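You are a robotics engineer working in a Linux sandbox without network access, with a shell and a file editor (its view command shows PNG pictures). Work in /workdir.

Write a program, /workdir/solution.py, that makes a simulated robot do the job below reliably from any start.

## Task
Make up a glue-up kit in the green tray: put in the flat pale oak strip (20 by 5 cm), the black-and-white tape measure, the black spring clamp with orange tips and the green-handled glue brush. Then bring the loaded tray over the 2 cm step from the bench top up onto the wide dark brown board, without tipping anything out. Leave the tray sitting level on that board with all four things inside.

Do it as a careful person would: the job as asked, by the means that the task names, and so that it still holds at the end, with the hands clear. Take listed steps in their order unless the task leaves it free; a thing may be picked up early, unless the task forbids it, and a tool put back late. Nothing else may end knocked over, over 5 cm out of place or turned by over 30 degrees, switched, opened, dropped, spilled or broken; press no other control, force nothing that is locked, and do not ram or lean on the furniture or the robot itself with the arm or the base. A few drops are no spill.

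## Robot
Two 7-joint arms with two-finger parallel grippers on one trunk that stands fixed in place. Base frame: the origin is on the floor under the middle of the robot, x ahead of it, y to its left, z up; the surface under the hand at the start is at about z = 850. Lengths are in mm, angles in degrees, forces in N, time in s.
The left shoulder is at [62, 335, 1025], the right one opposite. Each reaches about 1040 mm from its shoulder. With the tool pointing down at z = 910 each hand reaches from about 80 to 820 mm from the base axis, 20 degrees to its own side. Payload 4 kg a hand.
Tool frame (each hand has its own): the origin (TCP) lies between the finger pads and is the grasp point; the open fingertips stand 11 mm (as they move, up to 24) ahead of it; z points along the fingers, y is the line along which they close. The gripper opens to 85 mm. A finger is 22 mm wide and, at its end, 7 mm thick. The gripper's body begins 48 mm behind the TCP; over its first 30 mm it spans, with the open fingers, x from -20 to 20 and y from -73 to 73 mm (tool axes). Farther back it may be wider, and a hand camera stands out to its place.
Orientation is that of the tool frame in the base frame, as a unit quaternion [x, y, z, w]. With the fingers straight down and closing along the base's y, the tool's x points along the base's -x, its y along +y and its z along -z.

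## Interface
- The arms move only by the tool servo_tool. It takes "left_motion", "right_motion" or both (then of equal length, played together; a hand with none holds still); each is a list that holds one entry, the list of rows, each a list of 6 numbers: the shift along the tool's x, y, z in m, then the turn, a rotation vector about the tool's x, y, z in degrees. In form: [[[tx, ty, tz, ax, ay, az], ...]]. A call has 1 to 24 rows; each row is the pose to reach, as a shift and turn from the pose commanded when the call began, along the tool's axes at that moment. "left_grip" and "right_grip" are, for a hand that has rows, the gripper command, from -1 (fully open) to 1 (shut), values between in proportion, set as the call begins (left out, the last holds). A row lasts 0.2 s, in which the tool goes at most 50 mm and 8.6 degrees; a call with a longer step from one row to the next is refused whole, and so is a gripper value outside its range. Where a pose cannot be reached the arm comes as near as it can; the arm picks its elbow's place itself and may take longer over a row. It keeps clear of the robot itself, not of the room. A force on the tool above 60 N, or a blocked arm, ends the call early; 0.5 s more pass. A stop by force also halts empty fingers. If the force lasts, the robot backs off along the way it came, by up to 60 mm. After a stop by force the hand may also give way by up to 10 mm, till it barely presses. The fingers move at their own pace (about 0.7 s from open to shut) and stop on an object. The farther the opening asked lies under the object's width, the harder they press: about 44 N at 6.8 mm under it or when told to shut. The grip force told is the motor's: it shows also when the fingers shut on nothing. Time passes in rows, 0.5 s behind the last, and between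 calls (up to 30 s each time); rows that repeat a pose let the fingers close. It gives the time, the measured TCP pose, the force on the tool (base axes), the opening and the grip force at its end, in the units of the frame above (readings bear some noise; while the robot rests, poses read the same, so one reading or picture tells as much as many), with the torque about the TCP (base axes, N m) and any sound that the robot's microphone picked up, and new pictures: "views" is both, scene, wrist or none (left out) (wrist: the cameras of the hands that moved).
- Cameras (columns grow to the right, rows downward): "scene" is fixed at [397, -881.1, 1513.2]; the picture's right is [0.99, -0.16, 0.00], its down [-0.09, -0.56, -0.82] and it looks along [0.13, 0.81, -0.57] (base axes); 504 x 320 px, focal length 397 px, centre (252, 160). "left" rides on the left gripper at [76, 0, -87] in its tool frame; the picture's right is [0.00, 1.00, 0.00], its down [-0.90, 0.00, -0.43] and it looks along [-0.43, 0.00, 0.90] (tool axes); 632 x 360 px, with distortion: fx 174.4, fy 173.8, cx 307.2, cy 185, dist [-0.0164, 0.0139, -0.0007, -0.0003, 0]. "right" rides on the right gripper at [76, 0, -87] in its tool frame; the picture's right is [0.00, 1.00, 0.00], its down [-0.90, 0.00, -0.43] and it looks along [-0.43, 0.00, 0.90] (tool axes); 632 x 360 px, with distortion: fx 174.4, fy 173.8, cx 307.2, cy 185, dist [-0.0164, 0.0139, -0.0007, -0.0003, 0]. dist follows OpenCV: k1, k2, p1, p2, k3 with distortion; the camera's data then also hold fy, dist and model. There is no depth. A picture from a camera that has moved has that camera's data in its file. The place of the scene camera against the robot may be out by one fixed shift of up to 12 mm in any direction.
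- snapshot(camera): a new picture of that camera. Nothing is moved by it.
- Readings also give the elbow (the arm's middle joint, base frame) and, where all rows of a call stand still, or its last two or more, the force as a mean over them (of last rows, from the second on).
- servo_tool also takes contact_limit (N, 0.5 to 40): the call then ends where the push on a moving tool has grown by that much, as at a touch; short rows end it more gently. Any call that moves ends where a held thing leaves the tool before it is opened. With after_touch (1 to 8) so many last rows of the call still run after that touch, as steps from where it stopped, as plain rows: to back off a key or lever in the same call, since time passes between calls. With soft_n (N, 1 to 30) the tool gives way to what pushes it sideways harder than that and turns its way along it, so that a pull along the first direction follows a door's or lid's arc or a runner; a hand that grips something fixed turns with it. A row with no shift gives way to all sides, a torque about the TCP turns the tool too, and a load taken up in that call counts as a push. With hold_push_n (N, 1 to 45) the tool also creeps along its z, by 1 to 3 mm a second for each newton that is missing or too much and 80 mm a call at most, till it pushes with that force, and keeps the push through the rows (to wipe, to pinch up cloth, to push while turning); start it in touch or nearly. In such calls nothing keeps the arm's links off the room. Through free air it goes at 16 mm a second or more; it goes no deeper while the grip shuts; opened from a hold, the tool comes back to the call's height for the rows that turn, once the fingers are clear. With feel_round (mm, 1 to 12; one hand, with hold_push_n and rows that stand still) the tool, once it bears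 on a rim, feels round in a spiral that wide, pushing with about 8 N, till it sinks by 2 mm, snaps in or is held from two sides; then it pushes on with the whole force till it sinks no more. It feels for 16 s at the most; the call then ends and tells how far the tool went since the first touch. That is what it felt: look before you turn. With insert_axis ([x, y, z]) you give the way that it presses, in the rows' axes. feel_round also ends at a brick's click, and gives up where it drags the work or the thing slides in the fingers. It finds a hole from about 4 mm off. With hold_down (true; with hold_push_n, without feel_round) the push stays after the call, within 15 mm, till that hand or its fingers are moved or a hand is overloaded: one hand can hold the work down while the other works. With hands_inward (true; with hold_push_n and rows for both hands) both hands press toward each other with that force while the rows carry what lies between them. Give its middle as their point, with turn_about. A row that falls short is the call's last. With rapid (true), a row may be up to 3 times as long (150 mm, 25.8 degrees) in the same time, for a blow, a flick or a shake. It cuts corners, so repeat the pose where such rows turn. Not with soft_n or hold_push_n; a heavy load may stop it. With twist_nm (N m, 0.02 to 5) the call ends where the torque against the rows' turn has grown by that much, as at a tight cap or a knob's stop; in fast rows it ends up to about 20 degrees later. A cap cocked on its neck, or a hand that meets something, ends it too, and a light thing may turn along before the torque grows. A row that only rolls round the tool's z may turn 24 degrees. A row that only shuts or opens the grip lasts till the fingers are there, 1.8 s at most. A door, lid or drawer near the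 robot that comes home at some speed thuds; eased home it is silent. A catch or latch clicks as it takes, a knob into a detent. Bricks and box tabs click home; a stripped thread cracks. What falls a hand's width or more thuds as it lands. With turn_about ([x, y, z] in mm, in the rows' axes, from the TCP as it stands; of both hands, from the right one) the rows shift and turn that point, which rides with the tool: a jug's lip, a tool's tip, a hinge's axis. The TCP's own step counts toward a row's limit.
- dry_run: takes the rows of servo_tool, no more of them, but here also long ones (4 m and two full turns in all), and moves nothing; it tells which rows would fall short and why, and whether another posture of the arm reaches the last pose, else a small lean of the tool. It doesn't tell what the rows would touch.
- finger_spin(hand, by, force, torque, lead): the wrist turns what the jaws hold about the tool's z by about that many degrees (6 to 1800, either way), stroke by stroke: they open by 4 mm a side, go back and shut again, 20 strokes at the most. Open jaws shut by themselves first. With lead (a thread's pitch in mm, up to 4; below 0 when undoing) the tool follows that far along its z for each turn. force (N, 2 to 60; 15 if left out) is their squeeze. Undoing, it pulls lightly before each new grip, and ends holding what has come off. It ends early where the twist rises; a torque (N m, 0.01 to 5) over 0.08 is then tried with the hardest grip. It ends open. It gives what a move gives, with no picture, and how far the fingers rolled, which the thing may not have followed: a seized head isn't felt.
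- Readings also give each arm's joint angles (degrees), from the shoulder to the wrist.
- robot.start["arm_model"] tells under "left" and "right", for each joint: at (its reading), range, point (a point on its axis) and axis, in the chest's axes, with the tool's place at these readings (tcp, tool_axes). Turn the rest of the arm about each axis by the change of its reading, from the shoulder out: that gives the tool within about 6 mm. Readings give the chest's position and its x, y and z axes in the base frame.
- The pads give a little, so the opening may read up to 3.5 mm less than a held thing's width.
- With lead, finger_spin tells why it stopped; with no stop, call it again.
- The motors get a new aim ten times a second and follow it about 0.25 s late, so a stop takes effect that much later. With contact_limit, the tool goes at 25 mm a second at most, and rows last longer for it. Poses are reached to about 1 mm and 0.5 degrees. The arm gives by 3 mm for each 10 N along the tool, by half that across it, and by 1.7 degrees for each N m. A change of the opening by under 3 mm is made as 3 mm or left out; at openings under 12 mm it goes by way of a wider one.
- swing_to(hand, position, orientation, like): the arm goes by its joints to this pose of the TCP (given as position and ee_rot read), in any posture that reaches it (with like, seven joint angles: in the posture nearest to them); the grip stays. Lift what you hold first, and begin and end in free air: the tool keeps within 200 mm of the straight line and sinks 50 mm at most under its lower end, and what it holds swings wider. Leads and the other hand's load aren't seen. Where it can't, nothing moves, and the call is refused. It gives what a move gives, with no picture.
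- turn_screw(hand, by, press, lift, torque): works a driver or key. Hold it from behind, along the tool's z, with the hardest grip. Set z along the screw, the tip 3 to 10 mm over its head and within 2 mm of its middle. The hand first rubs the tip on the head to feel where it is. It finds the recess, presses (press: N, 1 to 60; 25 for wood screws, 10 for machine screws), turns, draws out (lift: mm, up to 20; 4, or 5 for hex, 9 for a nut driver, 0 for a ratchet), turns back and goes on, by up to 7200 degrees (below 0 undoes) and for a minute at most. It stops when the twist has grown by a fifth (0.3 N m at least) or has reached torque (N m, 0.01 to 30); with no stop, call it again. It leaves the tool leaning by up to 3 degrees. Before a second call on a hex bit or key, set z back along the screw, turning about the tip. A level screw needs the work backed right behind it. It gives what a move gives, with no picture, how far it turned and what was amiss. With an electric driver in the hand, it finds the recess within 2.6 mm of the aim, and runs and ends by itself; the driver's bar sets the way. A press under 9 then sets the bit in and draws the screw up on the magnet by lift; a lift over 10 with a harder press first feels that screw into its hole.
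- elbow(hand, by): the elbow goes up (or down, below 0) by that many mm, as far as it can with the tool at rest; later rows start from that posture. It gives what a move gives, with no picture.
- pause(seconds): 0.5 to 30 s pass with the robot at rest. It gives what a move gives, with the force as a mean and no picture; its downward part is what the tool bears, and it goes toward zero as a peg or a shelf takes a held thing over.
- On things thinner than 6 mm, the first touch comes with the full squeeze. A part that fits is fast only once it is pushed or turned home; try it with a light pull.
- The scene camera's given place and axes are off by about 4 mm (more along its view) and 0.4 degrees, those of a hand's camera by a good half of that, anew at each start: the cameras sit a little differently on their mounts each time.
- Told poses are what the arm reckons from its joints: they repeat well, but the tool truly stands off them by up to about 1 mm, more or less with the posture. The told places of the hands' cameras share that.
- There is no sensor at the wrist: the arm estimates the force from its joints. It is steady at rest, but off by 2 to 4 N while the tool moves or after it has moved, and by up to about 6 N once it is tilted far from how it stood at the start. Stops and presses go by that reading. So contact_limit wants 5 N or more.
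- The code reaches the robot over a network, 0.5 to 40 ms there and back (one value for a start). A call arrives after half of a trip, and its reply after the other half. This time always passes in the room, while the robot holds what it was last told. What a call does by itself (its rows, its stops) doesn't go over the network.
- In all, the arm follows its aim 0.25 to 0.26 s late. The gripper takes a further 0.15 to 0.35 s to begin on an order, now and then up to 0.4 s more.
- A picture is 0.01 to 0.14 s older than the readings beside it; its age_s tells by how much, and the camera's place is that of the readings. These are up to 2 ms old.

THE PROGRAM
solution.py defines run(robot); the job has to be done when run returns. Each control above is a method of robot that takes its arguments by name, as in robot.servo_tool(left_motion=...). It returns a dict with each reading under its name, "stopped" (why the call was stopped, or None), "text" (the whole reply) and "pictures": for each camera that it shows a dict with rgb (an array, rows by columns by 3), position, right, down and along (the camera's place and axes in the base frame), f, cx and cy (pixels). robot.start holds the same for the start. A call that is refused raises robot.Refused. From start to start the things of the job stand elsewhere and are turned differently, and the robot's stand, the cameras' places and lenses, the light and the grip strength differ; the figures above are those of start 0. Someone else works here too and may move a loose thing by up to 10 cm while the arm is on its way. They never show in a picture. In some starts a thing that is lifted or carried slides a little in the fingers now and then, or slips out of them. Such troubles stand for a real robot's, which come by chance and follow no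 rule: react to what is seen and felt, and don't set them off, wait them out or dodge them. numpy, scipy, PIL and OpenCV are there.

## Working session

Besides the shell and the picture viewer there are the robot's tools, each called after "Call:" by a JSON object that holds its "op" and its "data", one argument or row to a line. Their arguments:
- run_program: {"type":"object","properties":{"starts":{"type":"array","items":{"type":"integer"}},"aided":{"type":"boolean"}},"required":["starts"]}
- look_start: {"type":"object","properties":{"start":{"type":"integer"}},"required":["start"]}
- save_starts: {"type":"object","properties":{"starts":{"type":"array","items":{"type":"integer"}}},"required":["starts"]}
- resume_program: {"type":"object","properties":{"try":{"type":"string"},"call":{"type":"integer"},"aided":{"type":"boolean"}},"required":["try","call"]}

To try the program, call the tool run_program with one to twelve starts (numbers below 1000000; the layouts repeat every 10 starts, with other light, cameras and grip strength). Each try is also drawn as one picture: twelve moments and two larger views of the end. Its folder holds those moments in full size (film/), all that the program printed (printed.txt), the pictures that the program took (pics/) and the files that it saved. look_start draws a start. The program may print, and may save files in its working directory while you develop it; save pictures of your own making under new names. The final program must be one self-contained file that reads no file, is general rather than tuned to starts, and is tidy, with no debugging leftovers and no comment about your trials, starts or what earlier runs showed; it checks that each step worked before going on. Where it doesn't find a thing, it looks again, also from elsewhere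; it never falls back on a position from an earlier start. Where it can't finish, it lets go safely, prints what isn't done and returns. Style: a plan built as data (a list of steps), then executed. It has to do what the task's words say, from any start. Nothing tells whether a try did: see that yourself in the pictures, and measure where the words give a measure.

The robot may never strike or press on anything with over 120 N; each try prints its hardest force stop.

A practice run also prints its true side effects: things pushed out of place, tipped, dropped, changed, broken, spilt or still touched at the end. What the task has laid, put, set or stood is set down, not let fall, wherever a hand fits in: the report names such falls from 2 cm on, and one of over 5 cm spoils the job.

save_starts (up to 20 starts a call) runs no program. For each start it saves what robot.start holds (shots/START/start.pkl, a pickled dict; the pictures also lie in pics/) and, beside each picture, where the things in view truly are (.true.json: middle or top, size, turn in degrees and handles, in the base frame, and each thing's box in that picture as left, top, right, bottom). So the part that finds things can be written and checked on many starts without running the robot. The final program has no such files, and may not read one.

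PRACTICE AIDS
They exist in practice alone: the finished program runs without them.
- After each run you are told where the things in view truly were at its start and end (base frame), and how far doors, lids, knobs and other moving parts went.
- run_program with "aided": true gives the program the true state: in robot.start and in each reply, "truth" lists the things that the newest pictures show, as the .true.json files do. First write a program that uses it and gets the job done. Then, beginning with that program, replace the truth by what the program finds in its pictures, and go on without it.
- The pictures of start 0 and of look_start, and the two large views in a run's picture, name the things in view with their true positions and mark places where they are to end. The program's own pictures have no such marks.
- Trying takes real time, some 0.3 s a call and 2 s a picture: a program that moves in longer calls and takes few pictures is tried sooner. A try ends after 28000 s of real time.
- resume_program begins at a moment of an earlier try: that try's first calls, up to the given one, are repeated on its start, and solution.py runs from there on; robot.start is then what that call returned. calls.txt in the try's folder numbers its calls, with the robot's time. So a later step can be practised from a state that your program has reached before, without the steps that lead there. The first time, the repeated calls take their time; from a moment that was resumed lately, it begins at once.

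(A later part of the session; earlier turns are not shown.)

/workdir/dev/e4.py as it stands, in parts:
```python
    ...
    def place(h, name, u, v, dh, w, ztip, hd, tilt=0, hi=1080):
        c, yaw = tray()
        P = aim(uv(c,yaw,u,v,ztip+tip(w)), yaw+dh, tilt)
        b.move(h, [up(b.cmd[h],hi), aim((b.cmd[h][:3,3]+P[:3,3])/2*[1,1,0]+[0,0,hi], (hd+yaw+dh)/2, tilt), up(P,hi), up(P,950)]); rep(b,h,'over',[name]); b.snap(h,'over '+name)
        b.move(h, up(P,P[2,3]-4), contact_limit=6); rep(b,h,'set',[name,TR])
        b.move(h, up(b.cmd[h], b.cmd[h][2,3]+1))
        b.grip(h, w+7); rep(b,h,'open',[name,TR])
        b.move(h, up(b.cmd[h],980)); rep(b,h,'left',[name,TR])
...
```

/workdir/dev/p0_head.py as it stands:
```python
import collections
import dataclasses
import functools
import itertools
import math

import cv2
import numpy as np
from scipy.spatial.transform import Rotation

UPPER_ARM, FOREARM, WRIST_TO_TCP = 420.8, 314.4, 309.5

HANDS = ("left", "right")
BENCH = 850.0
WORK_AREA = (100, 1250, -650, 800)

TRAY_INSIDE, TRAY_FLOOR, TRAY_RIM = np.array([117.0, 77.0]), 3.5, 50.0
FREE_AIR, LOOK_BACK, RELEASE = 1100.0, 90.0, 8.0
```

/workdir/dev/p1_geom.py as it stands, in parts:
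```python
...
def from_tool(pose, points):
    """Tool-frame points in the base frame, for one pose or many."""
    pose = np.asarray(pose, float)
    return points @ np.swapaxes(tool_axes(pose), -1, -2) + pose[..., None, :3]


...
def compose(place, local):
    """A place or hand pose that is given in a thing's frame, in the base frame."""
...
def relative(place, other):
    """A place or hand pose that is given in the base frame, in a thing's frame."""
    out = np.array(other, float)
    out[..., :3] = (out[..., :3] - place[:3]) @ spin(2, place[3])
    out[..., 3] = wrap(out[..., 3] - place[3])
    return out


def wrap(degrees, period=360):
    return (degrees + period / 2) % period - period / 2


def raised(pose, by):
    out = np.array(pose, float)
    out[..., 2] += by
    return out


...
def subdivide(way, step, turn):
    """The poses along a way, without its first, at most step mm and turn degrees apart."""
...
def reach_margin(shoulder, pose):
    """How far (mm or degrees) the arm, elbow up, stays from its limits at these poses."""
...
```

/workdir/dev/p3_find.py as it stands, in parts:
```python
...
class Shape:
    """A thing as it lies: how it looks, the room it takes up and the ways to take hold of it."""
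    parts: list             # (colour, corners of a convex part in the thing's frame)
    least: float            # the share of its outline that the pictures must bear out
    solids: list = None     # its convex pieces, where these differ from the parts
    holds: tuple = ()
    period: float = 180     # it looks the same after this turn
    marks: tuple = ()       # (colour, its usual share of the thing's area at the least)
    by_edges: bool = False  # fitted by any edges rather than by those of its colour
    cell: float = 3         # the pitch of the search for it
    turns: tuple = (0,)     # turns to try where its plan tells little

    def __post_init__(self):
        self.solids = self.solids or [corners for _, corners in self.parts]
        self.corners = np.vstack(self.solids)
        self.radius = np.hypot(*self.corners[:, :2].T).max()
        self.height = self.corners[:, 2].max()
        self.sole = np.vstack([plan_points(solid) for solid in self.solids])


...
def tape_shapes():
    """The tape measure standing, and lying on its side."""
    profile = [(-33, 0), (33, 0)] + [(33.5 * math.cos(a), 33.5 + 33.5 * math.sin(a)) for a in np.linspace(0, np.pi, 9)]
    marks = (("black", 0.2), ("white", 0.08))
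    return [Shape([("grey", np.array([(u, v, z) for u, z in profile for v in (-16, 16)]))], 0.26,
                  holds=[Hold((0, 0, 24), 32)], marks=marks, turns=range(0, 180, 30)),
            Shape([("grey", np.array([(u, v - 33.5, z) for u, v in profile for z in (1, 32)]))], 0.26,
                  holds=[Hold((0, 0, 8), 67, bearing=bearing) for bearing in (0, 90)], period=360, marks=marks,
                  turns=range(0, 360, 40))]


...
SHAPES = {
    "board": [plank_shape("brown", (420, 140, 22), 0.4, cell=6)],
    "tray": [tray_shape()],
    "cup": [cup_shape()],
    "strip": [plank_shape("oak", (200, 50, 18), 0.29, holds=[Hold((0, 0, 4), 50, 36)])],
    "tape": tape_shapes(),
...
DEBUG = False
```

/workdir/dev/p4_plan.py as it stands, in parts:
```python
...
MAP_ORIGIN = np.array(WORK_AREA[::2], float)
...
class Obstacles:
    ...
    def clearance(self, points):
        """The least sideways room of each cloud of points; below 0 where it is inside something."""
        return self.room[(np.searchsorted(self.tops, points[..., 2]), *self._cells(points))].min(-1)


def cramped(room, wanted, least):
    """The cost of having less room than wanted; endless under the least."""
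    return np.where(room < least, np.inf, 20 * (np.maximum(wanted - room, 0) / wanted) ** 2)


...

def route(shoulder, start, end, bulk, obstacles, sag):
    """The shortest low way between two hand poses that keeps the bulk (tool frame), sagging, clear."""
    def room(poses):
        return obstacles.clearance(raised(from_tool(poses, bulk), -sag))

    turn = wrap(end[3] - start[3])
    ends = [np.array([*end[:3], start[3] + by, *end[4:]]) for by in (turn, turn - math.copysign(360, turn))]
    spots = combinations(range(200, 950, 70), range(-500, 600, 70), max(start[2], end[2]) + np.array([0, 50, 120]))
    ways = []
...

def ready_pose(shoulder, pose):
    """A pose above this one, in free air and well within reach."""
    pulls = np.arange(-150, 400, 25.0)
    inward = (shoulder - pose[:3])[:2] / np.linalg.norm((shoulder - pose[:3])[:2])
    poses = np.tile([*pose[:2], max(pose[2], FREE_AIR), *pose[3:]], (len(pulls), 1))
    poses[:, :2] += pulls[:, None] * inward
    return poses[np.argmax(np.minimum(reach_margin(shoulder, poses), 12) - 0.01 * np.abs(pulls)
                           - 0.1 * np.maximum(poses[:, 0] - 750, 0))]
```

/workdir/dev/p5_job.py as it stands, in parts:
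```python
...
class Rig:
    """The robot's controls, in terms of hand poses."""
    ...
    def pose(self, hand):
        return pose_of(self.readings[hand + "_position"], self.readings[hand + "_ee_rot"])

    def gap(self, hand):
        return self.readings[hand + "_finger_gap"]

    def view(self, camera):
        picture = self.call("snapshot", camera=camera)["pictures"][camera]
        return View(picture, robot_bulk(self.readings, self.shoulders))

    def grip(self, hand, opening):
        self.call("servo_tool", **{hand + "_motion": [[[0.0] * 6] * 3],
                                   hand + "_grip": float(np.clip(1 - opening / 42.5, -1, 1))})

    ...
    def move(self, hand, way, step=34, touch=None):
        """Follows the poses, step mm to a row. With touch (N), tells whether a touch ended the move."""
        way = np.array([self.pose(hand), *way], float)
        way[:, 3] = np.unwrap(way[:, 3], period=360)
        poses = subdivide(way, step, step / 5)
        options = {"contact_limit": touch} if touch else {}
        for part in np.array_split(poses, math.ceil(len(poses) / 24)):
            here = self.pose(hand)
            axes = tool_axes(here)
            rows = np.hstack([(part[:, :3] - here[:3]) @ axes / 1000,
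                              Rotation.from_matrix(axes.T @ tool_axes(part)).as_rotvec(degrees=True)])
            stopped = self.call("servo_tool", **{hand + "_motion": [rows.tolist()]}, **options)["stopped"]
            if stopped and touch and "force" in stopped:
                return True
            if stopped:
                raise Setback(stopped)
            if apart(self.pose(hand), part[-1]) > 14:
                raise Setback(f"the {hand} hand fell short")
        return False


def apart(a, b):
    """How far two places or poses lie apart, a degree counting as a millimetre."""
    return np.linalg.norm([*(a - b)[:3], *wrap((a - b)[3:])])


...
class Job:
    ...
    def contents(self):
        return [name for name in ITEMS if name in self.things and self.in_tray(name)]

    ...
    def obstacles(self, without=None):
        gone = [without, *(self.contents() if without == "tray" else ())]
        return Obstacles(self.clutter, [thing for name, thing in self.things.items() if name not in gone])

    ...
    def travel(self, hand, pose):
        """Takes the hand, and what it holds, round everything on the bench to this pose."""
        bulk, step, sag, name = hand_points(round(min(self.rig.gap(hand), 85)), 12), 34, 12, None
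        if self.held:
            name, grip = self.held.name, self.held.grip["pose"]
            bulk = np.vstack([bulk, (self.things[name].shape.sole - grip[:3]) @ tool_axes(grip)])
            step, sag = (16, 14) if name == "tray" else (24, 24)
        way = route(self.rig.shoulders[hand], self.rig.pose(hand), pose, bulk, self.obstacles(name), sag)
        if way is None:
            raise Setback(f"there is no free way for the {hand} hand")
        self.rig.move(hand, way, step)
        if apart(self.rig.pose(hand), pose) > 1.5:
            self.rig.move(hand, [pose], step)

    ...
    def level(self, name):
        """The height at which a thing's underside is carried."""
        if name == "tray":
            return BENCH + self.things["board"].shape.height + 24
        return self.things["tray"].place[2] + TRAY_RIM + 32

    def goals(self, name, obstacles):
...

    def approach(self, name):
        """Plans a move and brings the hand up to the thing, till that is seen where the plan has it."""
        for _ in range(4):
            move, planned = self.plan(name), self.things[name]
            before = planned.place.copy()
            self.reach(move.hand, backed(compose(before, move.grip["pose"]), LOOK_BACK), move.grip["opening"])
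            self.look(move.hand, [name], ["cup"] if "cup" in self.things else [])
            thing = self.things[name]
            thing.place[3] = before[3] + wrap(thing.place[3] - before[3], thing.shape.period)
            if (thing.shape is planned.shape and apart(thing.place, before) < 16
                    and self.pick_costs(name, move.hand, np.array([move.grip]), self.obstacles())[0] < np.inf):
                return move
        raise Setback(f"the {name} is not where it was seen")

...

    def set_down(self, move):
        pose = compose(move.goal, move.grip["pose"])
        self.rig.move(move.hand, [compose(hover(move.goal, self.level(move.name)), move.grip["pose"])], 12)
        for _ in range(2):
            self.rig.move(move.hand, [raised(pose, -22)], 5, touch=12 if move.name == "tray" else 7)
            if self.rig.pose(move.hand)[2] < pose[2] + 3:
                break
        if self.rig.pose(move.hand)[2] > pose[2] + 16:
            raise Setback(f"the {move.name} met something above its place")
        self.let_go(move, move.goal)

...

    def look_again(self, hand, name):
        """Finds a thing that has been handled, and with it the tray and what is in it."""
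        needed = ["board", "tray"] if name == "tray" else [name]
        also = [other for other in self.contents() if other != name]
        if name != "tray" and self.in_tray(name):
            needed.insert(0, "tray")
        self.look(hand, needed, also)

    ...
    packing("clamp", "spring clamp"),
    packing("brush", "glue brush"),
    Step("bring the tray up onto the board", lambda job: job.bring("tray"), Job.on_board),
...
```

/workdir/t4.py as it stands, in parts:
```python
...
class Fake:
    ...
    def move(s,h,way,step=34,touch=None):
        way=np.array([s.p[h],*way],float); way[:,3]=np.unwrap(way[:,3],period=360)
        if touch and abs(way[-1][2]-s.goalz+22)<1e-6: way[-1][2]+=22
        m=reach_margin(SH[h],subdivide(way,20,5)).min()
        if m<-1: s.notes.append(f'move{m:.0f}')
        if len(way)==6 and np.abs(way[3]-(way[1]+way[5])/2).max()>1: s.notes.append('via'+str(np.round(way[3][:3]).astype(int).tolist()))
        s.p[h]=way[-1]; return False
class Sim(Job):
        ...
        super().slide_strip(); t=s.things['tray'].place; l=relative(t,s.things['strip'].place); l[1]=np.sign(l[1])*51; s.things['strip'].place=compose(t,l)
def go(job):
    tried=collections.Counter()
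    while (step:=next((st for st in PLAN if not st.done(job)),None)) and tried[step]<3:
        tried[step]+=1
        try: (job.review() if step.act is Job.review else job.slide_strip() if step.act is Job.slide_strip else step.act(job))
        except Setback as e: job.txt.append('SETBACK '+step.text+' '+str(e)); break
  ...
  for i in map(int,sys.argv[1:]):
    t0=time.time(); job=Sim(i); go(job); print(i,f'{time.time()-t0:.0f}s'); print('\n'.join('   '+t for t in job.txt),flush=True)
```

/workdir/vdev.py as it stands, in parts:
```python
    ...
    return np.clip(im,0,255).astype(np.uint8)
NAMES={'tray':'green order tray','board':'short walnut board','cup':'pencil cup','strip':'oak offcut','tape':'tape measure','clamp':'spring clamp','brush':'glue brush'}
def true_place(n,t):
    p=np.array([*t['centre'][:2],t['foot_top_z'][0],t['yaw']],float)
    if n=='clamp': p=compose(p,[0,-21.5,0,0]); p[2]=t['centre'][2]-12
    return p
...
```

```bash
cd /workdir; python3 - <<'EOF'
s=open('dev/p4_plan.py').read()
a=s.index('def route('); b=s.index('def ready_pose')
s=s[:a]+'''def route(shoulder, start, end, bulk, obstacles, sag, bench):
    """A short, low way over the bench that keeps the bulk (tool frame) clear even if it sags; or None."""
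    def room(poses):
        return obstacles.clearance(raised(from_tool(poses, bulk), -sag))

    def costs(ways):
        poses = np.linspace(ways[:, :-1], ways[:, 1:], 8, axis=2).reshape(len(ways), -1, 6)
        outside = np.maximum(bench[::2] + 90 - poses[..., :2], poses[..., :2] - bench[1::2] + 90).max(-1)
        rate = (1 + 3 * cramped(room(poses), 35, -np.inf) + cramped(reach_margin(shoulder, poses), 8, -np.inf)
                + np.maximum(poses[..., 2] - max(start[2], end[2]), 0) / 40 + np.maximum(outside, 0) / 20)
        return (np.linalg.norm(np.diff(poses, axis=1), axis=-1) * (rate[:, 1:] + rate[:, :-1])).sum(1)

    def passable(way, wanted):
        poses, ends = subdivide(way, 15, 5), way[[0, -1]]
        return (reach_margin(shoulder, poses).min() > min(reach_margin(shoulder, ends).min(), 0) - 2
                and room(poses).min() > min(room(ends).min() - 3, wanted))

    turn = wrap(end[3] - start[3])
    straight = np.array([np.linspace(start, [*end[:3], start[3] + by, *end[4:]], 5)
                         for by in (turn, turn - math.copysign(360, turn))])
    for way in straight:
        if passable(way, 30):
            return way
    random, ways = np.random.default_rng(0), straight
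    for spread, count in [(1, 240)] * 2 + [(0.7 ** k, 100) for k in range(1, 9)]:
        trials = ways[np.arange(count) % len(ways)]
        noise = (random.normal(size=(count, 1, 4)) + random.normal(size=(count, 3, 4))) * [90, 70, 50, 35]
        trials[:, 1:-1, :4] += spread * noise
        trials[:, 1:-1, 2] = np.maximum(trials[:, 1:-1, 2], min(start[2], end[2]))
        ways = np.vstack([ways, trials])
        ways = ways[np.argsort(costs(ways))[:10]]
    return next((way for way in ways if passable(way, 6)), None)


'''+s[b:]
open('dev/p4_plan.py','w').write(s)
s=open('dev/p5_job.py').read()
s=s.replace('bulk, self.obstacles(name), sag)','bulk, self.obstacles(name), sag, self.bench)')
s=s.replace('self.rig.move(hand, way, step)\n','self.rig.move(hand, subdivide(way, 999, 90), step)\n')
open('dev/p5_job.py','w').write(s)
s=open('t4.py').read()
a=s.index("        if len(way)==6"); b=s.index("        s.p[h]=way[-1]; return False")
s=s[:a]+s[b:]
s=s.replace("def go(job):","""ROUTES=[]
_route=vdev.route
def _r(sh,a,b,bulk,O,sag,bench):
    t0=time.time(); w=_route(sh,a,b,bulk,O,sag,bench)
    if w is not None and sag>12:
        P=subdivide(w,10,4); ROUTES.append((w,bulk,O)); JOB.rig.notes.append(f"[room{O.clearance(raised(from_tool(P,bulk),-sag)).min():.0f} up{w[:,2].max()-max(a[2],b[2]):.0f} turn{w[-1,3]-w[0,3]:.0f} {time.time()-t0:.1f}s]") if apart(a,b)>30 else 0
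    return w
vdev.route=_r
def picture():
    im=None
    for w,bulk,O in ROUTES:
        if im is None: im=np.stack([np.clip((O.heights-850)*3,0,255)]*3,-1).astype(np.uint8); k=0
        if apart(w[0],w[-1])<30: continue
        c=[(0,255,255),(255,255,255),(0,128,255),(0,255,0),(255,128,0),(255,0,255)][k%6]; k+=1
        cv2.polylines(im,[((w[:,:2]-MAP_ORIGIN)/2).astype(np.int32)],False,c,2)
    ROUTES.clear(); return cv2.resize(im[::-1][70:-60],None,fx=.62,fy=.62,interpolation=cv2.INTER_AREA)
def go(job):
    global JOB; JOB=job""")
s=s.replace("flush=True)","flush=True); cv2.imwrite(f'v/r{i}.png',picture())")
open('t4.py','w').write(s)
EOF
python3 t4.py 0 1 2 3 4 > a.txt 2>&1 & python3 t4.py 5 6 7 8 9 > b.txt 2>&1; wait; cat a.txt b.txt | sed 's/ o[0-9]* r.*->/ /'; python3 -c "
import cv2,numpy as np; I=[cv2.imread(f'v/r{i}.png') for i in range(10)]; cv2.imwrite('v/a.png',np.vstack([np.hstack(I[:5]),np.hstack(I[5:])]))"
```

```text
0 7s
   strip l g(-24,0,180,0) (-0,32,4,0) r2/16 [room28 up14 turn-7 1.2s]
   tape  r g(-4,0,180,-15) (80,-20,4,-90) r6/12 [room113 up0 turn-80 0.0s]
   clamp l g(19,0,0,0) (-28,-28,4,0) r2/6 [room16 up15 turn-258 1.3s]
   brush l g(-5,0,0,0) (4,44,22,-180) r8/18 [room22 up0 turn-16 1.0s]
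   tray  r g(-118,0,90,0) (0,0,22,0) r198/102 [room64 up0 turn21 0.0s]
1 6s
   strip l g(-39,0,180,-15) (-4,32,4,-180) r2/12 [room6 up169 turn-90 1.0s]
   tape  r g(4,0,0,-15) (-76,-32,4,90) r8/10 [room143 up0 turn-27 0.0s]
   clamp r g(19,0,180,0) (28,-28,4,-180) r2/6 [room12 up0 turn-274 0.0s]
   brush l g(-9,0,180,-15) (-8,44,22,-180) r8/12 [room34 up0 turn-24 1.1s]
   tray  l g(118,-5,90,-35) (0,0,22,0) r141/130 [room91 up0 turn1 0.0s]
2 5s
   strip r g(-15,0,180,-15) (4,-32,4,-180) r2/13 [room39 up51 turn-37 1.1s]
   tape  r g(0,0,0,0) (80,24,4,90) r6/14 [room84 up0 turn35 0.0s]
   SETBACK put the spring clamp in the tray there is no free way for the right hand
3 9s
   strip l g(0,0,0,0) (4,32,4,0) r2/12 [room35 up0 turn4 1.1s]
   tape  l g(11,0,0,-45) (76,-28,4,90) r8/14 move-4 [room93 up0 turn107 0.9s]
   clamp r g(19,0,180,0) (-24,-28,4,-180) r2/6 [room-3 up0 turn-213 1.2s]
   brush l g(-5,0,180,0) (8,44,22,-180) r8/12 [room29 up0 turn-140 1.0s]
   tray  r g(-118,12,90,-45) (0,0,22,0) r174/68 [room68 up1 turn-27 1.9s]
4 7s
   strip l g(-3,0,180,-15) (4,32,4,-180) r2/12 [room36 up0 turn-152 1.0s]
   tape  l g(0,0,0,0) (76,-24,4,90) r8/15 [room29 up0 turn106 0.0s]
   clamp r g(19,0,0,0) (-28,-28,4,-180) r2/6 [room12 up16 turn118 1.2s]
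   brush r g(-5,0,180,0) (8,44,22,-180) r8/12 [room19 up15 turn-258 1.1s]
   tray  r g(-118,0,90,0) (0,0,22,0) r198/196 [room104 up0 turn-102 0.0s]
5 7s
   strip l g(0,0,0,0) (-4,32,4,0) r2/12 [room35 up0 turn15 1.2s]
   tape  r g(0,0,180,0) (80,-24,4,-90) r6/15 [room52 up0 turn-36 0.0s]
   clamp l g(19,0,0,0) (-32,-28,4,0) r2/6 [room21 up29 turn51 1.4s]
   brush l g(-5,0,0,0) (-8,44,22,0) r8/12 [room23 up22 turn-102 1.1s]
   tray  r g(-118,-10,90,-15) (0,0,22,0) r198/190 [room102 up0 turn-31 0.0s]
6 5s
   strip l g(-39,0,180,-15) (4,32,4,-180) r2/12 [room6 up29 turn-121 1.0s]
   tape  r g(0,0,0,0) (-76,-28,4,90) r8/14 [room12 up0 turn-36 0.0s]
   clamp r g(19,0,0,0) (24,-28,4,-180) r2/6 [room7 up0 turn-52 0.0s]
   brush l g(-5,0,0,0) (4,44,22,-180) r7/16 [room30 up3 turn201 1.2s]
   tray  r g(-9,-78,180,-35) (0,0,22,0) r198/122 [room122 up0 turn-53 0.0s]
7 7s
   strip l g(3,0,0,-15) (4,-32,4,0) r2/12 [room35 up0 turn-5 1.1s]
   tape  r g(0,0,0,0) (-76,28,4,90) r8/14 [room92 up0 turn10 0.0s]
   clamp l g(13,0,0,0) (32,28,4,0) r2/6 [room16 up7 turn62 1.4s]
   brush l g(-1,0,0,-15) (8,-44,22,0) r8/12 [room30 up0 turn-52 1.1s]
   tray  r g(118,7,90,-25) (0,0,22,0) r198/138 [room85 up0 turn15 0.0s]
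8 8s
   strip l g(-36,0,180,0) (8,40,4,0) r2/8 [room6 up37 turn87 0.9s]
   tape  r g(0,0,180,0) (-80,-16,4,-90) r6/8 [room35 up0 turn-54 0.0s]
   clamp l g(19,0,0,0) (28,-28,4,-180) r2/6 [room16 up0 turn142 1.2s]
   brush l g(-5,0,180,0) (4,44,22,-180) r8/16 [room18 up0 turn-94 1.1s]
   tray  l g(118,-2,90,-45) (0,0,22,0) r188/100 [room16 up0 turn-3 1.8s]
9 7s
   strip l g(-12,0,180,0) (4,32,4,0) r2/12 [room34 up15 turn21 1.0s]
   tape  r g(0,0,180,0) (76,-20,4,90) r8/12 [room46 up0 turn92 0.0s]
   clamp l g(19,0,0,0) (-28,-28,4,-180) r2/6 [room10 up0 turn156 1.2s]
   brush l g(-5,0,0,0) (4,44,22,-180) r8/16 [room20 up0 turn29 1.1s]
   tray  r g(-118,0,270,0) (0,0,22,0) r198/140 [room68 up0 turn2 0.0s]
```

View /workdir/v/a.png

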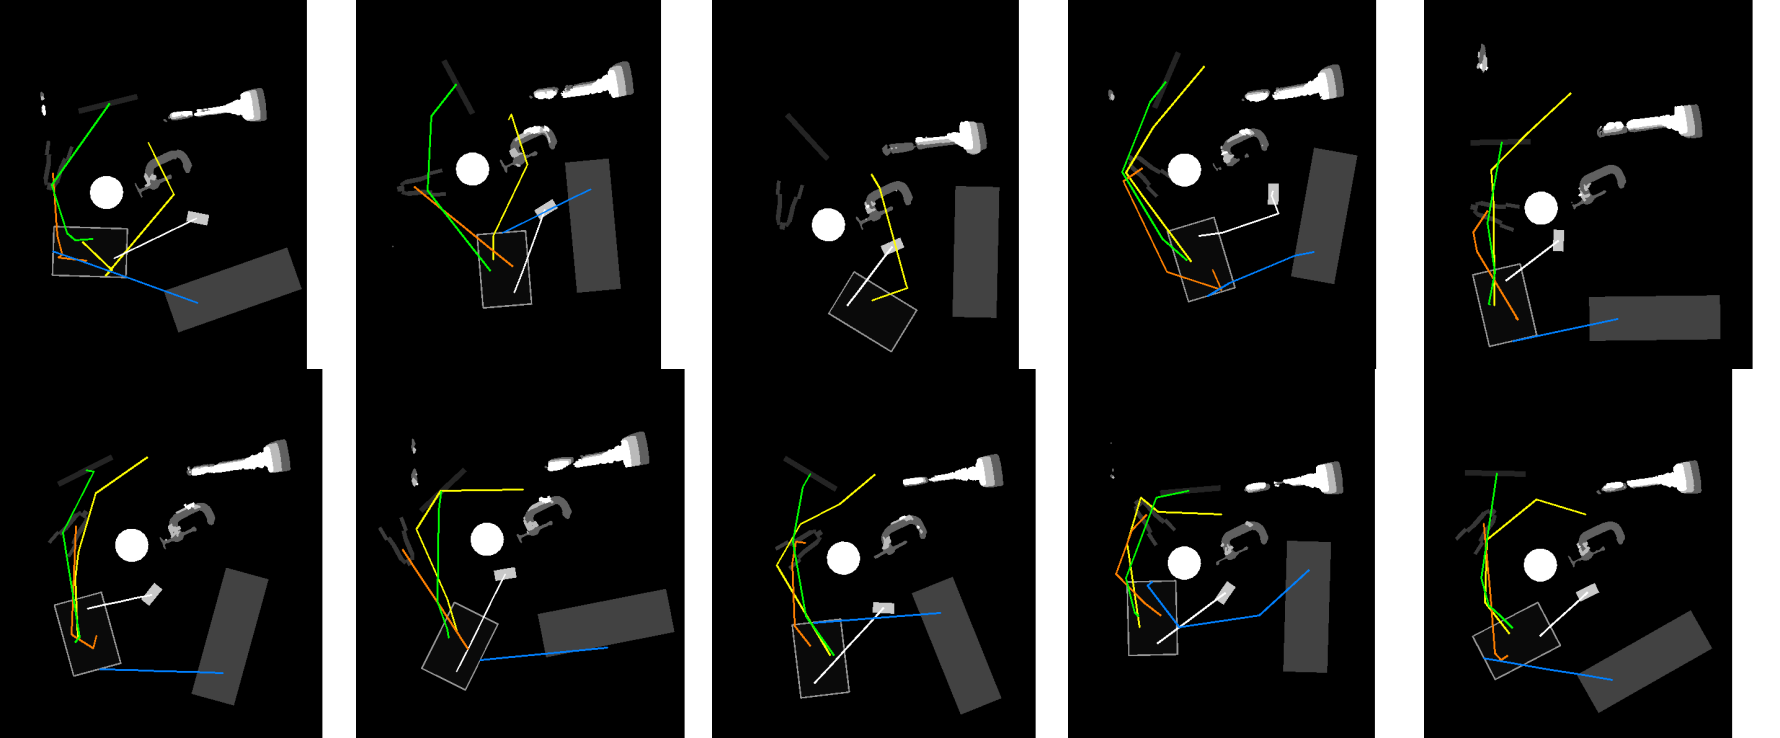

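```bash
cd /workdir; python3 - <<'EOF'
s=open('dev/p4_plan.py').read()
a=s.index('    random, ways = np'); b=s.index('def ready_pose')
s=s[:a]+'''    random, found = np.random.default_rng(0), []
    while len(found) < 2 or len(found) < 6 and not any(passable(way, 12) for way in found):
        ways = straight
        for spread, count in [(1, 300)] + [(0.75 ** k, 90) for k in range(1, 10)]:
            trials = ways[np.arange(count) % len(ways)]
            noise = (random.normal(size=(count, 1, 4)) + random.normal(size=(count, 3, 4))) * [90, 70, 30, 35]
            trials[:, 1:-1, :4] += spread * noise
            trials[:, 1:-1, 2] = np.maximum(trials[:, 1:-1, 2], min(start[2], end[2]))
            ways = np.vstack([ways, trials])
            ways = ways[np.argsort(costs(ways))[:10]]
        found.append(ways[0])
    return next((found[k] for k in np.argsort(costs(np.array(found))) if passable(found[k], 6)), None)


'''+s[b:]
s=s.replace('max(start[2], end[2]), 0) / 40','max(start[2], end[2]), 0) / 20').replace('ways[:, 1:], 8, axis=2)','ways[:, 1:], 10, axis=2)')
open('dev/p4_plan.py','w').write(s)
s=open('dev/p5_job.py').read()
s=s.replace('''        return self.things["tray"].place[2] + TRAY_RIM + 32
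''','''        tops = [self.things[item].place[2] + self.things[item].shape.height for item in self.contents() if item != name]
        return max([self.things["tray"].place[2] + TRAY_RIM + 10, *tops]) + 23
''').replace('(24, 24)','(24, 19)')
open('dev/p5_job.py','w').write(s)
EOF
python3 t4.py 0 1 2 3 4 > a.txt 2>&1 & python3 t4.py 5 6 7 8 9 > b.txt 2>&1; wait; cat a.txt b.txt | sed 's/ g(.*) r[-0-9]*\/[-0-9]*/ /' | tr -s ' ' | tr '\n' ' ' | sed 's/ \([0-9] [0-9]*s\)/\n\1/g'
```

```text
0 13s  strip l [room33 up0 turn-7 3.0s]  tape r [room113 up0 turn-80 0.0s]  clamp l [room34 up0 turn-258 3.0s]  brush l [room35 up0 turn-16 2.6s]  tray r [room64 up0 turn21 0.0s]
1 13s  strip l [room6 up115 turn-90 2.8s]  tape r [room133 up0 turn-27 0.0s]  clamp r [room38 up0 turn86 3.3s]  brush l [room35 up0 turn-24 2.6s]  tray r [room130 up0 turn1 0.0s]
2 13s  strip r [room24 up37 turn-37 3.0s]  tape r [room84 up0 turn35 0.0s]  clamp r [room27 up0 turn69 3.6s]  brush r [room33 up0 turn196 2.6s]  tray r [room56 up0 turn-60 0.0s]
3 19s  strip l [room34 up0 turn4 2.5s]  tape l move-5 [room99 up4 turn107 2.4s]  clamp r [room2 up0 turn-213 3.2s]  brush l [room38 up0 turn-140 2.5s]  tray r [room68 up1 turn-27 4.7s]
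4 11s  strip l [room34 up0 turn-152 2.4s]  tape l [room29 up0 turn106 0.0s]  clamp r [room14 up0 turn118 0.0s]  brush r [room35 up0 turn-258 2.6s]  tray r [room104 up0 turn-102 0.0s]
5 10s  strip l [room33 up0 turn15 3.1s]  tape r [room52 up0 turn-36 0.0s]  clamp l [room44 up0 turn51 0.0s]  brush l [room36 up0 turn-102 2.6s]  tray r [room102 up0 turn-31 0.0s]
6 10s  strip l [room6 up0 turn-121 2.8s]  tape r [room12 up0 turn-36 0.0s]  clamp r [room102 up0 turn-52 0.0s]  brush l [room44 up0 turn21 2.8s]  tray r [room122 up0 turn-53 0.0s]
7 13s  strip l [room33 up0 turn-5 2.8s]  tape r [room92 up0 turn10 0.0s]  clamp l [room20 up3 turn62 3.4s]  brush l move-2 [room34 up0 turn-52 2.8s]  tray r [room85 up0 turn15 0.0s]
8 17s  strip l [room42 up0 turn87 2.6s]  tape r [room35 up0 turn-54 0.0s]  clamp l [room28 up3 turn142 3.0s]  brush l [room38 up0 turn-94 2.8s]  tray l [room20 up0 turn-3 4.8s]
9 9s  strip l [room34 up0 turn21 2.4s]  tape r [room46 up0 turn92 0.0s]  clamp l [room31 up0 turn156 0.0s]  brush l move-5 [room36 up0 turn29 2.6s]  tray r [room68 up0 turn2 0.0s] 
```

```bash
cd /workdir; cat > dev/p9_dev.py <<'EOF'

# ---- development logging
import pickle, time
_LOG, _PICS, _T = [], [], {}
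_NAMES={'tray':'green order tray','board':'short walnut board','cup':'pencil cup','strip':'oak offcut','tape':'tape measure','clamp':'spring clamp','brush':'glue brush'}
def _f(x): return ','.join(f'{v:.0f}' if abs(v)>=10 else f'{v:.1f}' for v in x)
def _say(*a):
    _LOG.append(' '.join(map(str,a)))
def _truth(n):
    t=_T.get(_NAMES[n])
    if not t: return None
    p=np.array([*t['centre'][:2],t['foot_top_z'][0],t['yaw']],float)
    if n=='clamp': p=compose(p,[0,-21.5,0,0])
    return p
_call=Rig.call
def _call2(self,control,**k):
    self.n=getattr(self,'n',0)+1
    r=_call(self,control,**k)
    if r.get('truth'):
        _T.clear(); _T.update({x['name']:x for x in r['truth']})
    if control=='snapshot':
        _PICS.append((self.n,k['camera'],r['pictures'][k['camera']],{a:b for a,b in self.readings.items() if a not in('pictures','text','truth')},dict(_T)))
        _say(f"  #{self.n} t{r['t']} snap {k['camera']} pic{len(_PICS)-1}")
    else:
        h=k.get('hand') or ('left' if 'left_motion' in k else 'right')
        held=getattr(_JOB[0],'held',None); extra=''
        if held and _truth(held.name) is not None:
            p=self.pose(h); g=held.grip['pose']; pl=compose([*p[:3],p[3]-g[3]],[*-g[:3],0]); d=relative(pl,_truth(held.name)); d[3]=wrap(d[3],180)
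            extra=f"inhand {_f(d)} tilt {_T[_NAMES[held.name]]['tilt']}"
        _say(f"  #{self.n} t{r['t']} {control[:5]} {h[0]} {_f(self.pose(h))} m{reach_margin(self.shoulders[h],self.pose(h)):.0f} gap {self.gap(h)} F {_f(r[h+'_contact_force'])} J {_f(np.array(r[h+'_joint angles'])[[0,2,4,5,6]])}",
             'limit' if 'contact_limit' in k else '', 'STOP '+r['stopped'][:40] if r['stopped'] else '', 'FAR' if 'far as the arm can' in r['text'] else '', extra, ('SOUND '+str(r.get('sound'))) if r.get('sound') else '')
    return r
Rig.call=_call2
_locate=Job.locate
def _locate2(self,name,views,radius=None):
    old=self.things[name].place.copy() if name in self.things else None
    ok=_locate(self,name,views,radius); t=_truth(name); s=self.things.get(name)
    msg=f"    locate {name} {'ok' if ok else 'MISSED'}"
    if s is not None:
        msg+=f" {SHAPES[name].index(s.shape)} at {_f(s.place)} q{s.quality:.2f} s{s.seen:.1f}"
        if old is not None: msg+=f" moved {np.hypot(*(old-s.place)[:2]):.0f}"
        if t is not None:
            d=relative(t,s.place); d[3]=wrap(d[3],s.shape.period); msg+=f" err {_f(d)}"+(' BAD' if np.hypot(*d[:2])>7 or (abs(d[3])>7 and name!='cup') else '')
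    _say(msg); return ok
Job.locate=_locate2
def _wrap(name):
    f=getattr(Job,name)
    def g(self,*a):
        _say(name.upper(), *[(f"{x.name} {x.hand} grip {_f(x.grip['pose'])} open {x.grip['opening']} goal {_f(x.goal)} {'' if x.final else 'RELAY'}" if isinstance(x,Move) else x) for x in a])
        try: return f(self,*a)
        except Setback as e:
            _say('SETBACK in',name,e); raise
    setattr(Job,name,g)
for _n in ('approach','grasp','carry','set_down','recover','look_again'): _wrap(_n)
_JOB=[None]
_init=Job.__init__
def _init2(self,robot):
    _JOB[0]=self; _init(self,robot)
Job.__init__=_init2
_run=run
def run(robot):
    t0=time.time()
    try: _run(robot)
    finally:
        _say('real',round(time.time()-t0),'cpu',round(time.process_time()))
        j=_JOB[0]
        open('dev.txt','w').write('\n'.join(_LOG)+'\n'); pickle.dump((_PICS,j.bench),open('log.pkl','wb'))
EOF
cat > build.sh <<'EOF'
#!/bin/sh
cd /workdir
cat dev/p0_head.py dev/p1_geom.py dev/p2_view.py dev/p3_find.py dev/p4_plan.py dev/p5_job.py > solution.py
if [ "$1" = dev ]; then cat dev/p9_dev.py >> solution.py; else sed -i '/DEBUG/d' solution.py; fi
python3 -c "import solution" && wc -l solution.py
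EOF
chmod +x build.sh; ./build.sh dev
```

```text
1341 solution.py
```

Call:
{"op": "run_program", "data": {
  "starts": [40,43],
  "aided": true
}}

```text
start 40: the program crashed; ended at 16 s after 3 calls; force stops 0; side effects: none; picture: runs/009_start40/film.png
truly, at the start (base frame, mm): oak offcut middle [599.0, 201.0, 859.0], turned 5.0 degrees; green order tray middle [390.0, -154.0, 875.0], turned -1.0 degrees; glue brush middle [444.0, 323.0, 856.0], turned -166.0 degrees; spring clamp middle [299.0, 115.0, 862.0], turned -103.0 degrees; tape measure middle [735.0, -44.0, 883.0], turned 168.0 degrees; short walnut board middle [850.0, -275.0, 861.0], turned -160.0 degrees; pencil middle [430.0, 62.0, 928.0], turned 120.0 degrees; pencil middle [458.0, 62.0, 928.0], turned 60.0 degrees; pencil middle [416.0, 39.0, 928.0], turned 180.0 degrees; pencil middle [472.0, 39.0, 928.0], turned 0.0 degrees; pencil middle [430.0, 16.0, 928.0], turned -120.0 degrees; pencil middle [458.0, 16.0, 928.0], turned -60.0 degrees; pencil cup middle [444.0, 39.0, 893.0], turned 0.0 degrees; g clamp middle [620.0, 100.0, 863.0], turned 25.0 degrees
truly, at the end (base frame, mm): oak offcut middle [599.0, 201.0, 859.0], turned 5.0 degrees; green order tray middle [390.0, -154.0, 875.0], turned -1.0 degrees; glue brush middle [444.0, 323.0, 856.0], turned -166.0 degrees; spring clamp middle [299.0, 115.0, 862.0], turned -103.0 degrees; tape measure middle [735.0, -44.0, 883.0], turned 168.0 degrees; short walnut board middle [850.0, -275.0, 861.0], turned -160.0 degrees; pencil middle [430.0, 62.0, 928.0], turned 120.0 degrees; pencil middle [458.0, 62.0, 928.0], turned 60.0 degrees; pencil middle [416.0, 39.0, 928.0], turned 180.0 degrees; pencil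 middle [472.0, 39.0, 928.0], turned 0.0 degrees; pencil middle [430.0, 16.0, 928.0], turned -120.0 degrees; pencil middle [458.0, 16.0, 928.0], turned -60.0 degrees; pencil cup middle [444.0, 39.0, 893.0], turned 0.0 degrees; g clamp middle [620.0, 100.0, 863.0], turned 25.0 degrees
Traceback (most recent call last):
  File "solution.py", line 1337, in run
    try: _run(robot)
         ~~~~^^^^^^^
  File "solution.py", line 1267, in run
    step.act(job)
    ~~~~~~~~^^^^^
  File "solution.py", line 971, in survey
    views.append(self.rig.view(hand))
                 ~~~~~~~~~~~~~^^^^^^
  File "solution.py", line 825, in view
    picture = self.call("snapshot", camera=camera)["pictures"][camera]
              ~~~~~~~~~^^^^^^^^^^^^^^^^^^^^^^^^^^^
  File "solution.py", line 1297, in _call2
    _say(f"  #{self.n} t{r['t']} snap {k['camera']} pic{len(_PICS)-1}")
                         ~^^^^^
KeyError: 't'

start 43: the program crashed; ended at 17 s after 3 calls; force stops 0; side effects: none; picture: runs/009_start43/film.png
truly, at the start (base frame, mm): oak offcut middle [541.0, 443.0, 859.0], turned 102.0 degrees; green order tray middle [527.0, -178.0, 875.0], turned -73.0 degrees; glue brush middle [417.0, 400.0, 856.0], turned 66.0 degrees; spring clamp middle [337.0, 86.0, 862.0], turned 138.0 degrees; tape measure middle [758.0, 30.0, 883.0], turned 88.0 degrees; short walnut board middle [921.0, -41.0, 861.0], turned -101.0 degrees; pencil middle [460.0, 130.0, 928.0], turned 120.0 degrees; pencil middle [446.0, 107.0, 928.0], turned 180.0 degrees; pencil middle [488.0, 130.0, 928.0], turned 60.0 degrees; pencil middle [460.0, 84.0, 928.0], turned -120.0 degrees; pencil middle [502.0, 107.0, 928.0], turned 0.0 degrees; pencil middle [488.0, 84.0,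 928.0], turned -60.0 degrees; pencil cup middle [474.0, 107.0, 893.0], turned 0.0 degrees; g clamp middle [650.0, 168.0, 863.0], turned 25.0 degrees
truly, at the end (base frame, mm): oak offcut middle [541.0, 443.0, 859.0], turned 102.0 degrees; green order tray middle [527.0, -178.0, 875.0], turned -73.0 degrees; glue brush middle [417.0, 400.0, 856.0], turned 66.0 degrees; spring clamp middle [337.0, 86.0, 862.0], turned 138.0 degrees; tape measure middle [758.0, 30.0, 883.0], turned 88.0 degrees; short walnut board middle [921.0, -41.0, 861.0], turned -101.0 degrees; pencil middle [460.0, 130.0, 928.0], turned 120.0 degrees; pencil middle [488.0, 130.0, 928.0], turned 60.0 degrees; pencil middle [446.0, 107.0, 928.0], turned 180.0 degrees; pencil middle [502.0, 107.0, 928.0], turned 0.0 degrees; pencil middle [460.0, 84.0, 928.0], turned -120.0 degrees; pencil middle [488.0, 84.0, 928.0], turned -60.0 degrees; pencil cup middle [474.0, 107.0, 893.0], turned 0.0 degrees; g clamp middle [650.0, 168.0, 863.0], turned 25.0 degrees
Traceback (most recent call last):
  File "solution.py", line 1337, in run
    try: _run(robot)
         ~~~~^^^^^^^
  File "solution.py", line 1267, in run
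    step.act(job)
    ~~~~~~~~^^^^^
  File "solution.py", line 971, in survey
    views.append(self.rig.view(hand))
                 ~~~~~~~~~~~~~^^^^^^
  File "solution.py", line 825, in view
    picture = self.call("snapshot", camera=camera)["pictures"][camera]
              ~~~~~~~~~^^^^^^^^^^^^^^^^^^^^^^^^^^^
  File "solution.py", line 1297, in _call2
    _say(f"  #{self.n} t{r['t']} snap {k['camera']} pic{len(_PICS)-1}")
                         ~^^^^^
KeyError: 't'
```

```bash
cd /workdir; cat runs/009_start40/dev.txt | cut -c1-170 | head -120
```

```text
  #1 t7.8 swing r 240,-590,1130,125,0.2,-0.0 m25 gap 85.3 F 0.4,0.7,-0.8 J -62,-6.9,0.1,89,0.7     
  #2 t16.4 swing l 420,300,1100,180,-25,-0.1 m43 gap 85.3 F 1.2,-0.1,-0.4 J -15,-17,-2.4,55,-1.5     
real 25 cpu 0
```

```bash
cd /workdir; sed -i "s/#{self.n} t{r\['t'\]} snap/#{self.n} snap/" dev/p9_dev.py; wc -l dev/p*.py; ./build.sh dev
```

```text
   18 dev/p0_head.py
  139 dev/p1_geom.py
  129 dev/p2_view.py
  287 dev/p3_find.py
  221 dev/p4_plan.py
  480 dev/p5_job.py
   67 dev/p9_dev.py
 1341 total
1341 solution.py
```

Call:
{"op": "run_program", "data": {
  "starts": [40],
  "aided": true
}}

```text
start 40: the program crashed; ended at 89 s after 38 calls; force stops 0; side effects: side offcut is still touched; picture: runs/010_start40/film.png
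truly, at the start (base frame, mm): oak offcut middle [599.0, 201.0, 859.0], turned 5.0 degrees; green order tray middle [390.0, -154.0, 875.0], turned -1.0 degrees; glue brush middle [444.0, 323.0, 856.0], turned -166.0 degrees; spring clamp middle [299.0, 115.0, 862.0], turned -103.0 degrees; tape measure middle [735.0, -44.0, 883.0], turned 168.0 degrees; short walnut board middle [850.0, -275.0, 861.0], turned -160.0 degrees; pencil middle [430.0, 62.0, 928.0], turned 120.0 degrees; pencil middle [458.0, 62.0, 928.0], turned 60.0 degrees; pencil middle [416.0, 39.0, 928.0], turned 180.0 degrees; pencil middle [472.0, 39.0, 928.0], turned 0.0 degrees; pencil middle [430.0, 16.0, 928.0], turned -120.0 degrees; pencil middle [458.0, 16.0, 928.0], turned -60.0 degrees; pencil cup middle [444.0, 39.0, 893.0], turned 0.0 degrees; g clamp middle [620.0, 100.0, 863.0], turned 25.0 degrees
truly, at the end (base frame, mm): oak offcut middle [296.0, -246.0, 909.0], turned 0.0 degrees; green order tray middle [390.0, -154.0, 875.0], turned -1.0 degrees; glue brush middle [444.0, 323.0, 856.0], turned -166.0 degrees; spring clamp middle [299.0, 115.0, 862.0], turned -103.0 degrees; tape measure middle [735.0, -44.0, 883.0], turned 168.0 degrees; short walnut board middle [850.0, -275.0, 861.0], turned -160.0 degrees; pencil middle [430.0, 16.0, 928.0], turned -120.0 degrees; pencil middle [416.0, 39.0, 928.0], turned 180.0 degrees; pencil middle [458.0, 16.0, 928.0], turned -60.0 degrees; pencil cup middle [444.0, 39.0, 893.0], turned 0.0 degrees; pencil middle [430.0, 62.0, 928.0], turned 120.0 degrees; pencil middle [472.0, 39.0, 928.0], turned 0.0 degrees; pencil middle [458.0, 62.0, 928.0], turned 60.0 degrees
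Setback while trying to put the oak strip in the tray: there is no place for the strip with this grip
Traceback (most recent call last):
  File "solution.py", line 1267, in run
    step.act(job)
    ~~~~~~~~^^^^^
  File "solution.py", line 1239, in <lambda>
    return Step(f"put the {text} in the tray", lambda job: job.bring(name), lambda job: job.in_tray(name))
                                                           ~~~~~~~~~^^^^^^
  File "solution.py", line 1192, in bring
    self.carry(move)
    ~~~~~~~~~~^^^^^^
  File "solution.py", line 1324, in g
    try: return f(self,*a)
                ~^^^^^^^^^
  File "solution.py", line 1131, in carry
    raise Setback(f"there is no place for the {move.name} with this grip")
<run_path>.Setback: there is no place for the strip with this grip

During handling of the above exception, another exception occurred:

Traceback (most recent call last):
  File "solution.py", line 1337, in run
    try: _run(robot)
         ~~~~^^^^^^^
  File "solution.py", line 1270, in run
    job.recover()
    ~~~~~~~~~~~^^
  File "solution.py", line 1324, in g
    try: return f(self,*a)
                ~^^^^^^^^^
  File "solution.py", line 1175, in recover
    self.set_down(move)
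    ~~~~~~~~~~~~~^^^^^^
  File "solution.py", line 1324, in g
    try: return f(self,*a)
                ~^^^^^^^^^
  File "solution.py", line 1141, in set_down
    raise Setback(f"the {move.name} met something above its place")
<run_path>.Setback: the strip met something above its place
```

```bash
cd /workdir; cat runs/010_start40/dev.txt | cut -c1-150 | head -130
```

```text
  #1 t7.8 swing r 240,-590,1130,125,0.0,0.2 m25 gap 85.3 F 0.3,0.4,-1.0 J -62,-7.0,0.3,89,0.2     
  #2 t16.4 swing l 420,300,1100,180,-25,-0.1 m43 gap 85.3 F 1.4,-0.1,-0.1 J -14,-17,-2.3,55,-1.7     
  #3 snap left pic0
  #4 t18.9 swing l 680,300,1099,-180,-25,0.1 m48 gap 85.3 F 0.8,-1.2,-0.4 J 8.5,8.8,-3.8,60,-0.1     
  #5 snap left pic1
  #6 t22.0 swing l 299,560,1130,-140,0.0,0.1 m25 gap 85.3 F 0.9,0.1,1.0 J -40,4.9,-0.3,89,4.5     
  #7 t24.9 swing r 419,-229,1100,-180,-25,0.3 m44 gap 85.3 F -0.2,-0.2,1.7 J -7.1,-26,5.5,55,-21     
  #8 snap right pic2
  #9 t27.5 swing r 680,-230,1100,180,-25,-0.2 m49 gap 85.3 F -0.3,1.0,0.0 J 17,10,-0.9,61,-8.8     
  #10 snap right pic3
  #11 t31.5 swing r 240,-590,1130,125,-0.1,0.1 m25 gap 85.3 F 0.4,0.7,0.0 J -46,9.4,0.1,89,0.5     
  #12 snap scene pic4
    locate board ok 0 at 850,-275,850,20 q0.57 s1.6 err -0.5,0.2,0.0,0.0
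    locate tray ok 0 at 389,-156,850,179 q0.54 s1.5 err -1.0,-1.5,0.0,0.5
    locate cup ok 0 at 442,42,850,-3.4 q0.29 s2.0
    locate strip ok 0 at 596,202,850,5.5 q0.52 s3.4 err -3.1,1.6,0.0,0.5
    locate tape ok 0 at 734,-45,850,173 q0.39 s3.8 err 0.5,0.9,0.0,4.7
    locate clamp ok 0 at 274,122,850,254 q0.30 s0.4
    locate brush ok 0 at 442,324,850,194 q0.43 s2.6 err 1.6,-1.8,0.0,-0.2
APPROACH strip
  #13 t39.9 swing l 572,199,1100,-174,-0.1,0.0 m20 gap 85.3 F 1.2,0.1,0.5 J 13,-2.5,1.2,94,-21     
  #14 t41.5 servo l 572,199,1100,-174,-0.1,0.1 m20 gap 72.5 F 1.1,0.1,0.4 J 13,-2.5,1.2,94,-21     
  #15 t42.9 servo l 572,201,966,-175,0.2,-0.1 m42 gap 72.5 F 1.4,-1.0,1.5 J 12,-2.6,1.5,72,-20     
  #16 snap left pic5
    locate strip ok 0 at 597,200,850,4.7 q0.62 s1.0 moved 3 err -2.1,-0.7,0.0,-0.3
    locate cup MISSED 0 at 442,42,850,-3.4 q0.29 s2.0 moved 0 err -1.7,2.8,0.0,-3.4
GRASP strip left grip -24,0.0,25,180,0.0,0.0 open 72.0 goal 393,-116,854,179 
  #17 t43.9 servo l 573,197,945,-175,0.1,-0.0 m46 gap 72.5 F 0.9,-0.9,1.0 J 13,-2.7,1.6,68,-20     
  #18 t47.3 servo l 574,199,875,-175,-0.2,-0.2 m45 gap 72.5 F 1.2,-0.3,0.8 J 13,-2.2,2.0,57,-21 limit    
  #19 t49.5 servo l 573,199,875,-175,-0.2,-0.2 m45 gap 50.0 F 0.9,0.0,0.3 J 13,-2.2,2.0,57,-21     
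  #20 t51.4 servo l 573,199,958,-175,0.0,0.1 m44 gap 50.0 F 0.9,0.0,-0.8 J 13,-2.5,1.4,70,-20    inhand 1.9,0.1,-0.5,-0.7 tilt 0 
CARRY strip left grip -24,0.0,25,180,0.0,0.0 open 72.0 goal 393,-116,854,179 
  #21 t58.6 servo l 624,30,957,95,0.0,0.2 m28 gap 50.0 F 1.6,-1.0,-0.4 J 21,-21,16,87,50    inhand 1.1,0.0,-6.3,-0.2 tilt 2 
  #22 t63.4 servo l 417,-115,959,-0.6,0.3,-0.2 m37 gap 50.0 F 0.6,-0.2,0.3 J 33,-40,28,79,112    inhand 1.3,-0.3,-22,-0.4 tilt 9 
  #23 t64.1 servo l 417,-116,957,-0.6,-0.5,0.1 m36 gap 50.0 F 0.1,0.5,-0.8 J 33,-40,27,79,112    inhand 1.3,-0.8,-21,-0.4 tilt 8 
  #24 snap left pic6
    locate tray ok 0 at 345,-239,850,177 q0.47 s0.4 moved 95 err -44,-86,0.0,-1.8 BAD
  #25 t66.5 servo l 373,-228,958,-2.5,0.3,0.2 m28 gap 50.0 F 1.5,0.0,-0.7 J 50,-37,30,89,109    inhand 1.1,-0.2,-23,-0.5 tilt 9 
  #26 snap left pic7
    locate tray MISSED 0 at 345,-239,850,177 q0.47 s0.4 moved 0 err -44,-86,0.0,-1.8 BAD
  #27 snap scene pic8
    locate tray ok 0 at 391,-101,850,178 q0.45 s0.7 moved 146 err 0.1,53,0.0,-0.8 BAD
  #28 t68.9 servo l 412,-89,958,-2.1,-0.5,-0.4 m33 gap 50.0 F 1.2,0.0,-0.6 J 29,-40,26,76,114    inhand 1.5,0.1,-20,0.1 tilt 8 
  #29 snap left pic9
    locate tray ok 0 at 384,-216,850,175 q0.46 s0.4 moved 115 err -5.2,-62,0.0,-3.7 BAD
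  #30 t71.2 servo l 405,-206,956,-4.9,0.4,0.2 m29 gap 50.0 F 1.2,-1.0,-0.7 J 46,-37,30,88,114    inhand 0.8,0.2,-22,-0.1 tilt 9 
  #31 t72.0 servo l 405,-206,959,-4.2,-0.1,-0.0 m28 gap 50.0 F 1.0,-0.3,-0.5 J 46,-37,30,89,114    inhand 1.2,-0.2,-21,0.2 tilt 8 
  #32 snap left pic10
    locate tray ok 0 at 357,-75,850,177 q0.45 s0.4 moved 143 err -34,78,0.0,-1.9 BAD
SETBACK in carry there is no place for the strip with this grip
RECOVER
  #33 t72.9 servo l 405,-206,959,-4.2,-0.1,-0.0 m28 gap 50.0 F 1.1,-0.2,-0.4 J 46,-37,30,89,114    inhand 1.2,-0.3,-22,0.2 tilt 8 
CARRY strip left grip -24,0.0,25,180,0.0,0.0 open 72.0 goal 293,-247,850,0.0 RELAY
  #34 t80.5 servo l 310,-222,959,88,-0.1,0.1 m34 gap 50.0 F 1.4,0.6,-0.2 J 58,-19,13,81,19    inhand 0.6,0.1,-30,-0.1 tilt 12 
  #35 t85.2 servo l 269,-247,958,180,-0.0,0.2 m33 gap 50.0 F 0.7,0.3,-0.6 J 70,1.3,-1.0,81,-69    inhand 1.6,-0.5,-30,0.2 tilt 12 
SET_DOWN strip left grip -24,0.0,25,180,0.0,0.0 open 72.0 goal 293,-247,850,0.0 RELAY
  #36 t86.0 servo l 269,-247,957,-180,0.1,0.2 m34 gap 50.0 F 1.0,0.2,0.1 J 70,1.3,-1.1,81,-70    inhand 1.3,0.4,-30,-0.3 tilt 12 
  #37 t88.1 servo l 270,-247,930,-180,-0.6,-0.5 m37 gap 50.0 F 1.2,-0.2,3.4 J 71,1.7,-0.5,77,-70 limit STOP stopped in row 8 (left hand): the force   
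  #38 t89.2 servo l 270,-246,930,-180,-0.6,-0.3 m37 gap 50.0 F 1.1,0.3,2.9 J 71,1.6,-0.6,77,-70 limit STOP stopped in row 3 (left hand): the force   i
SETBACK in set_down the strip met something above its place
SETBACK in recover the strip met something above its place
real 144 cpu 12
```

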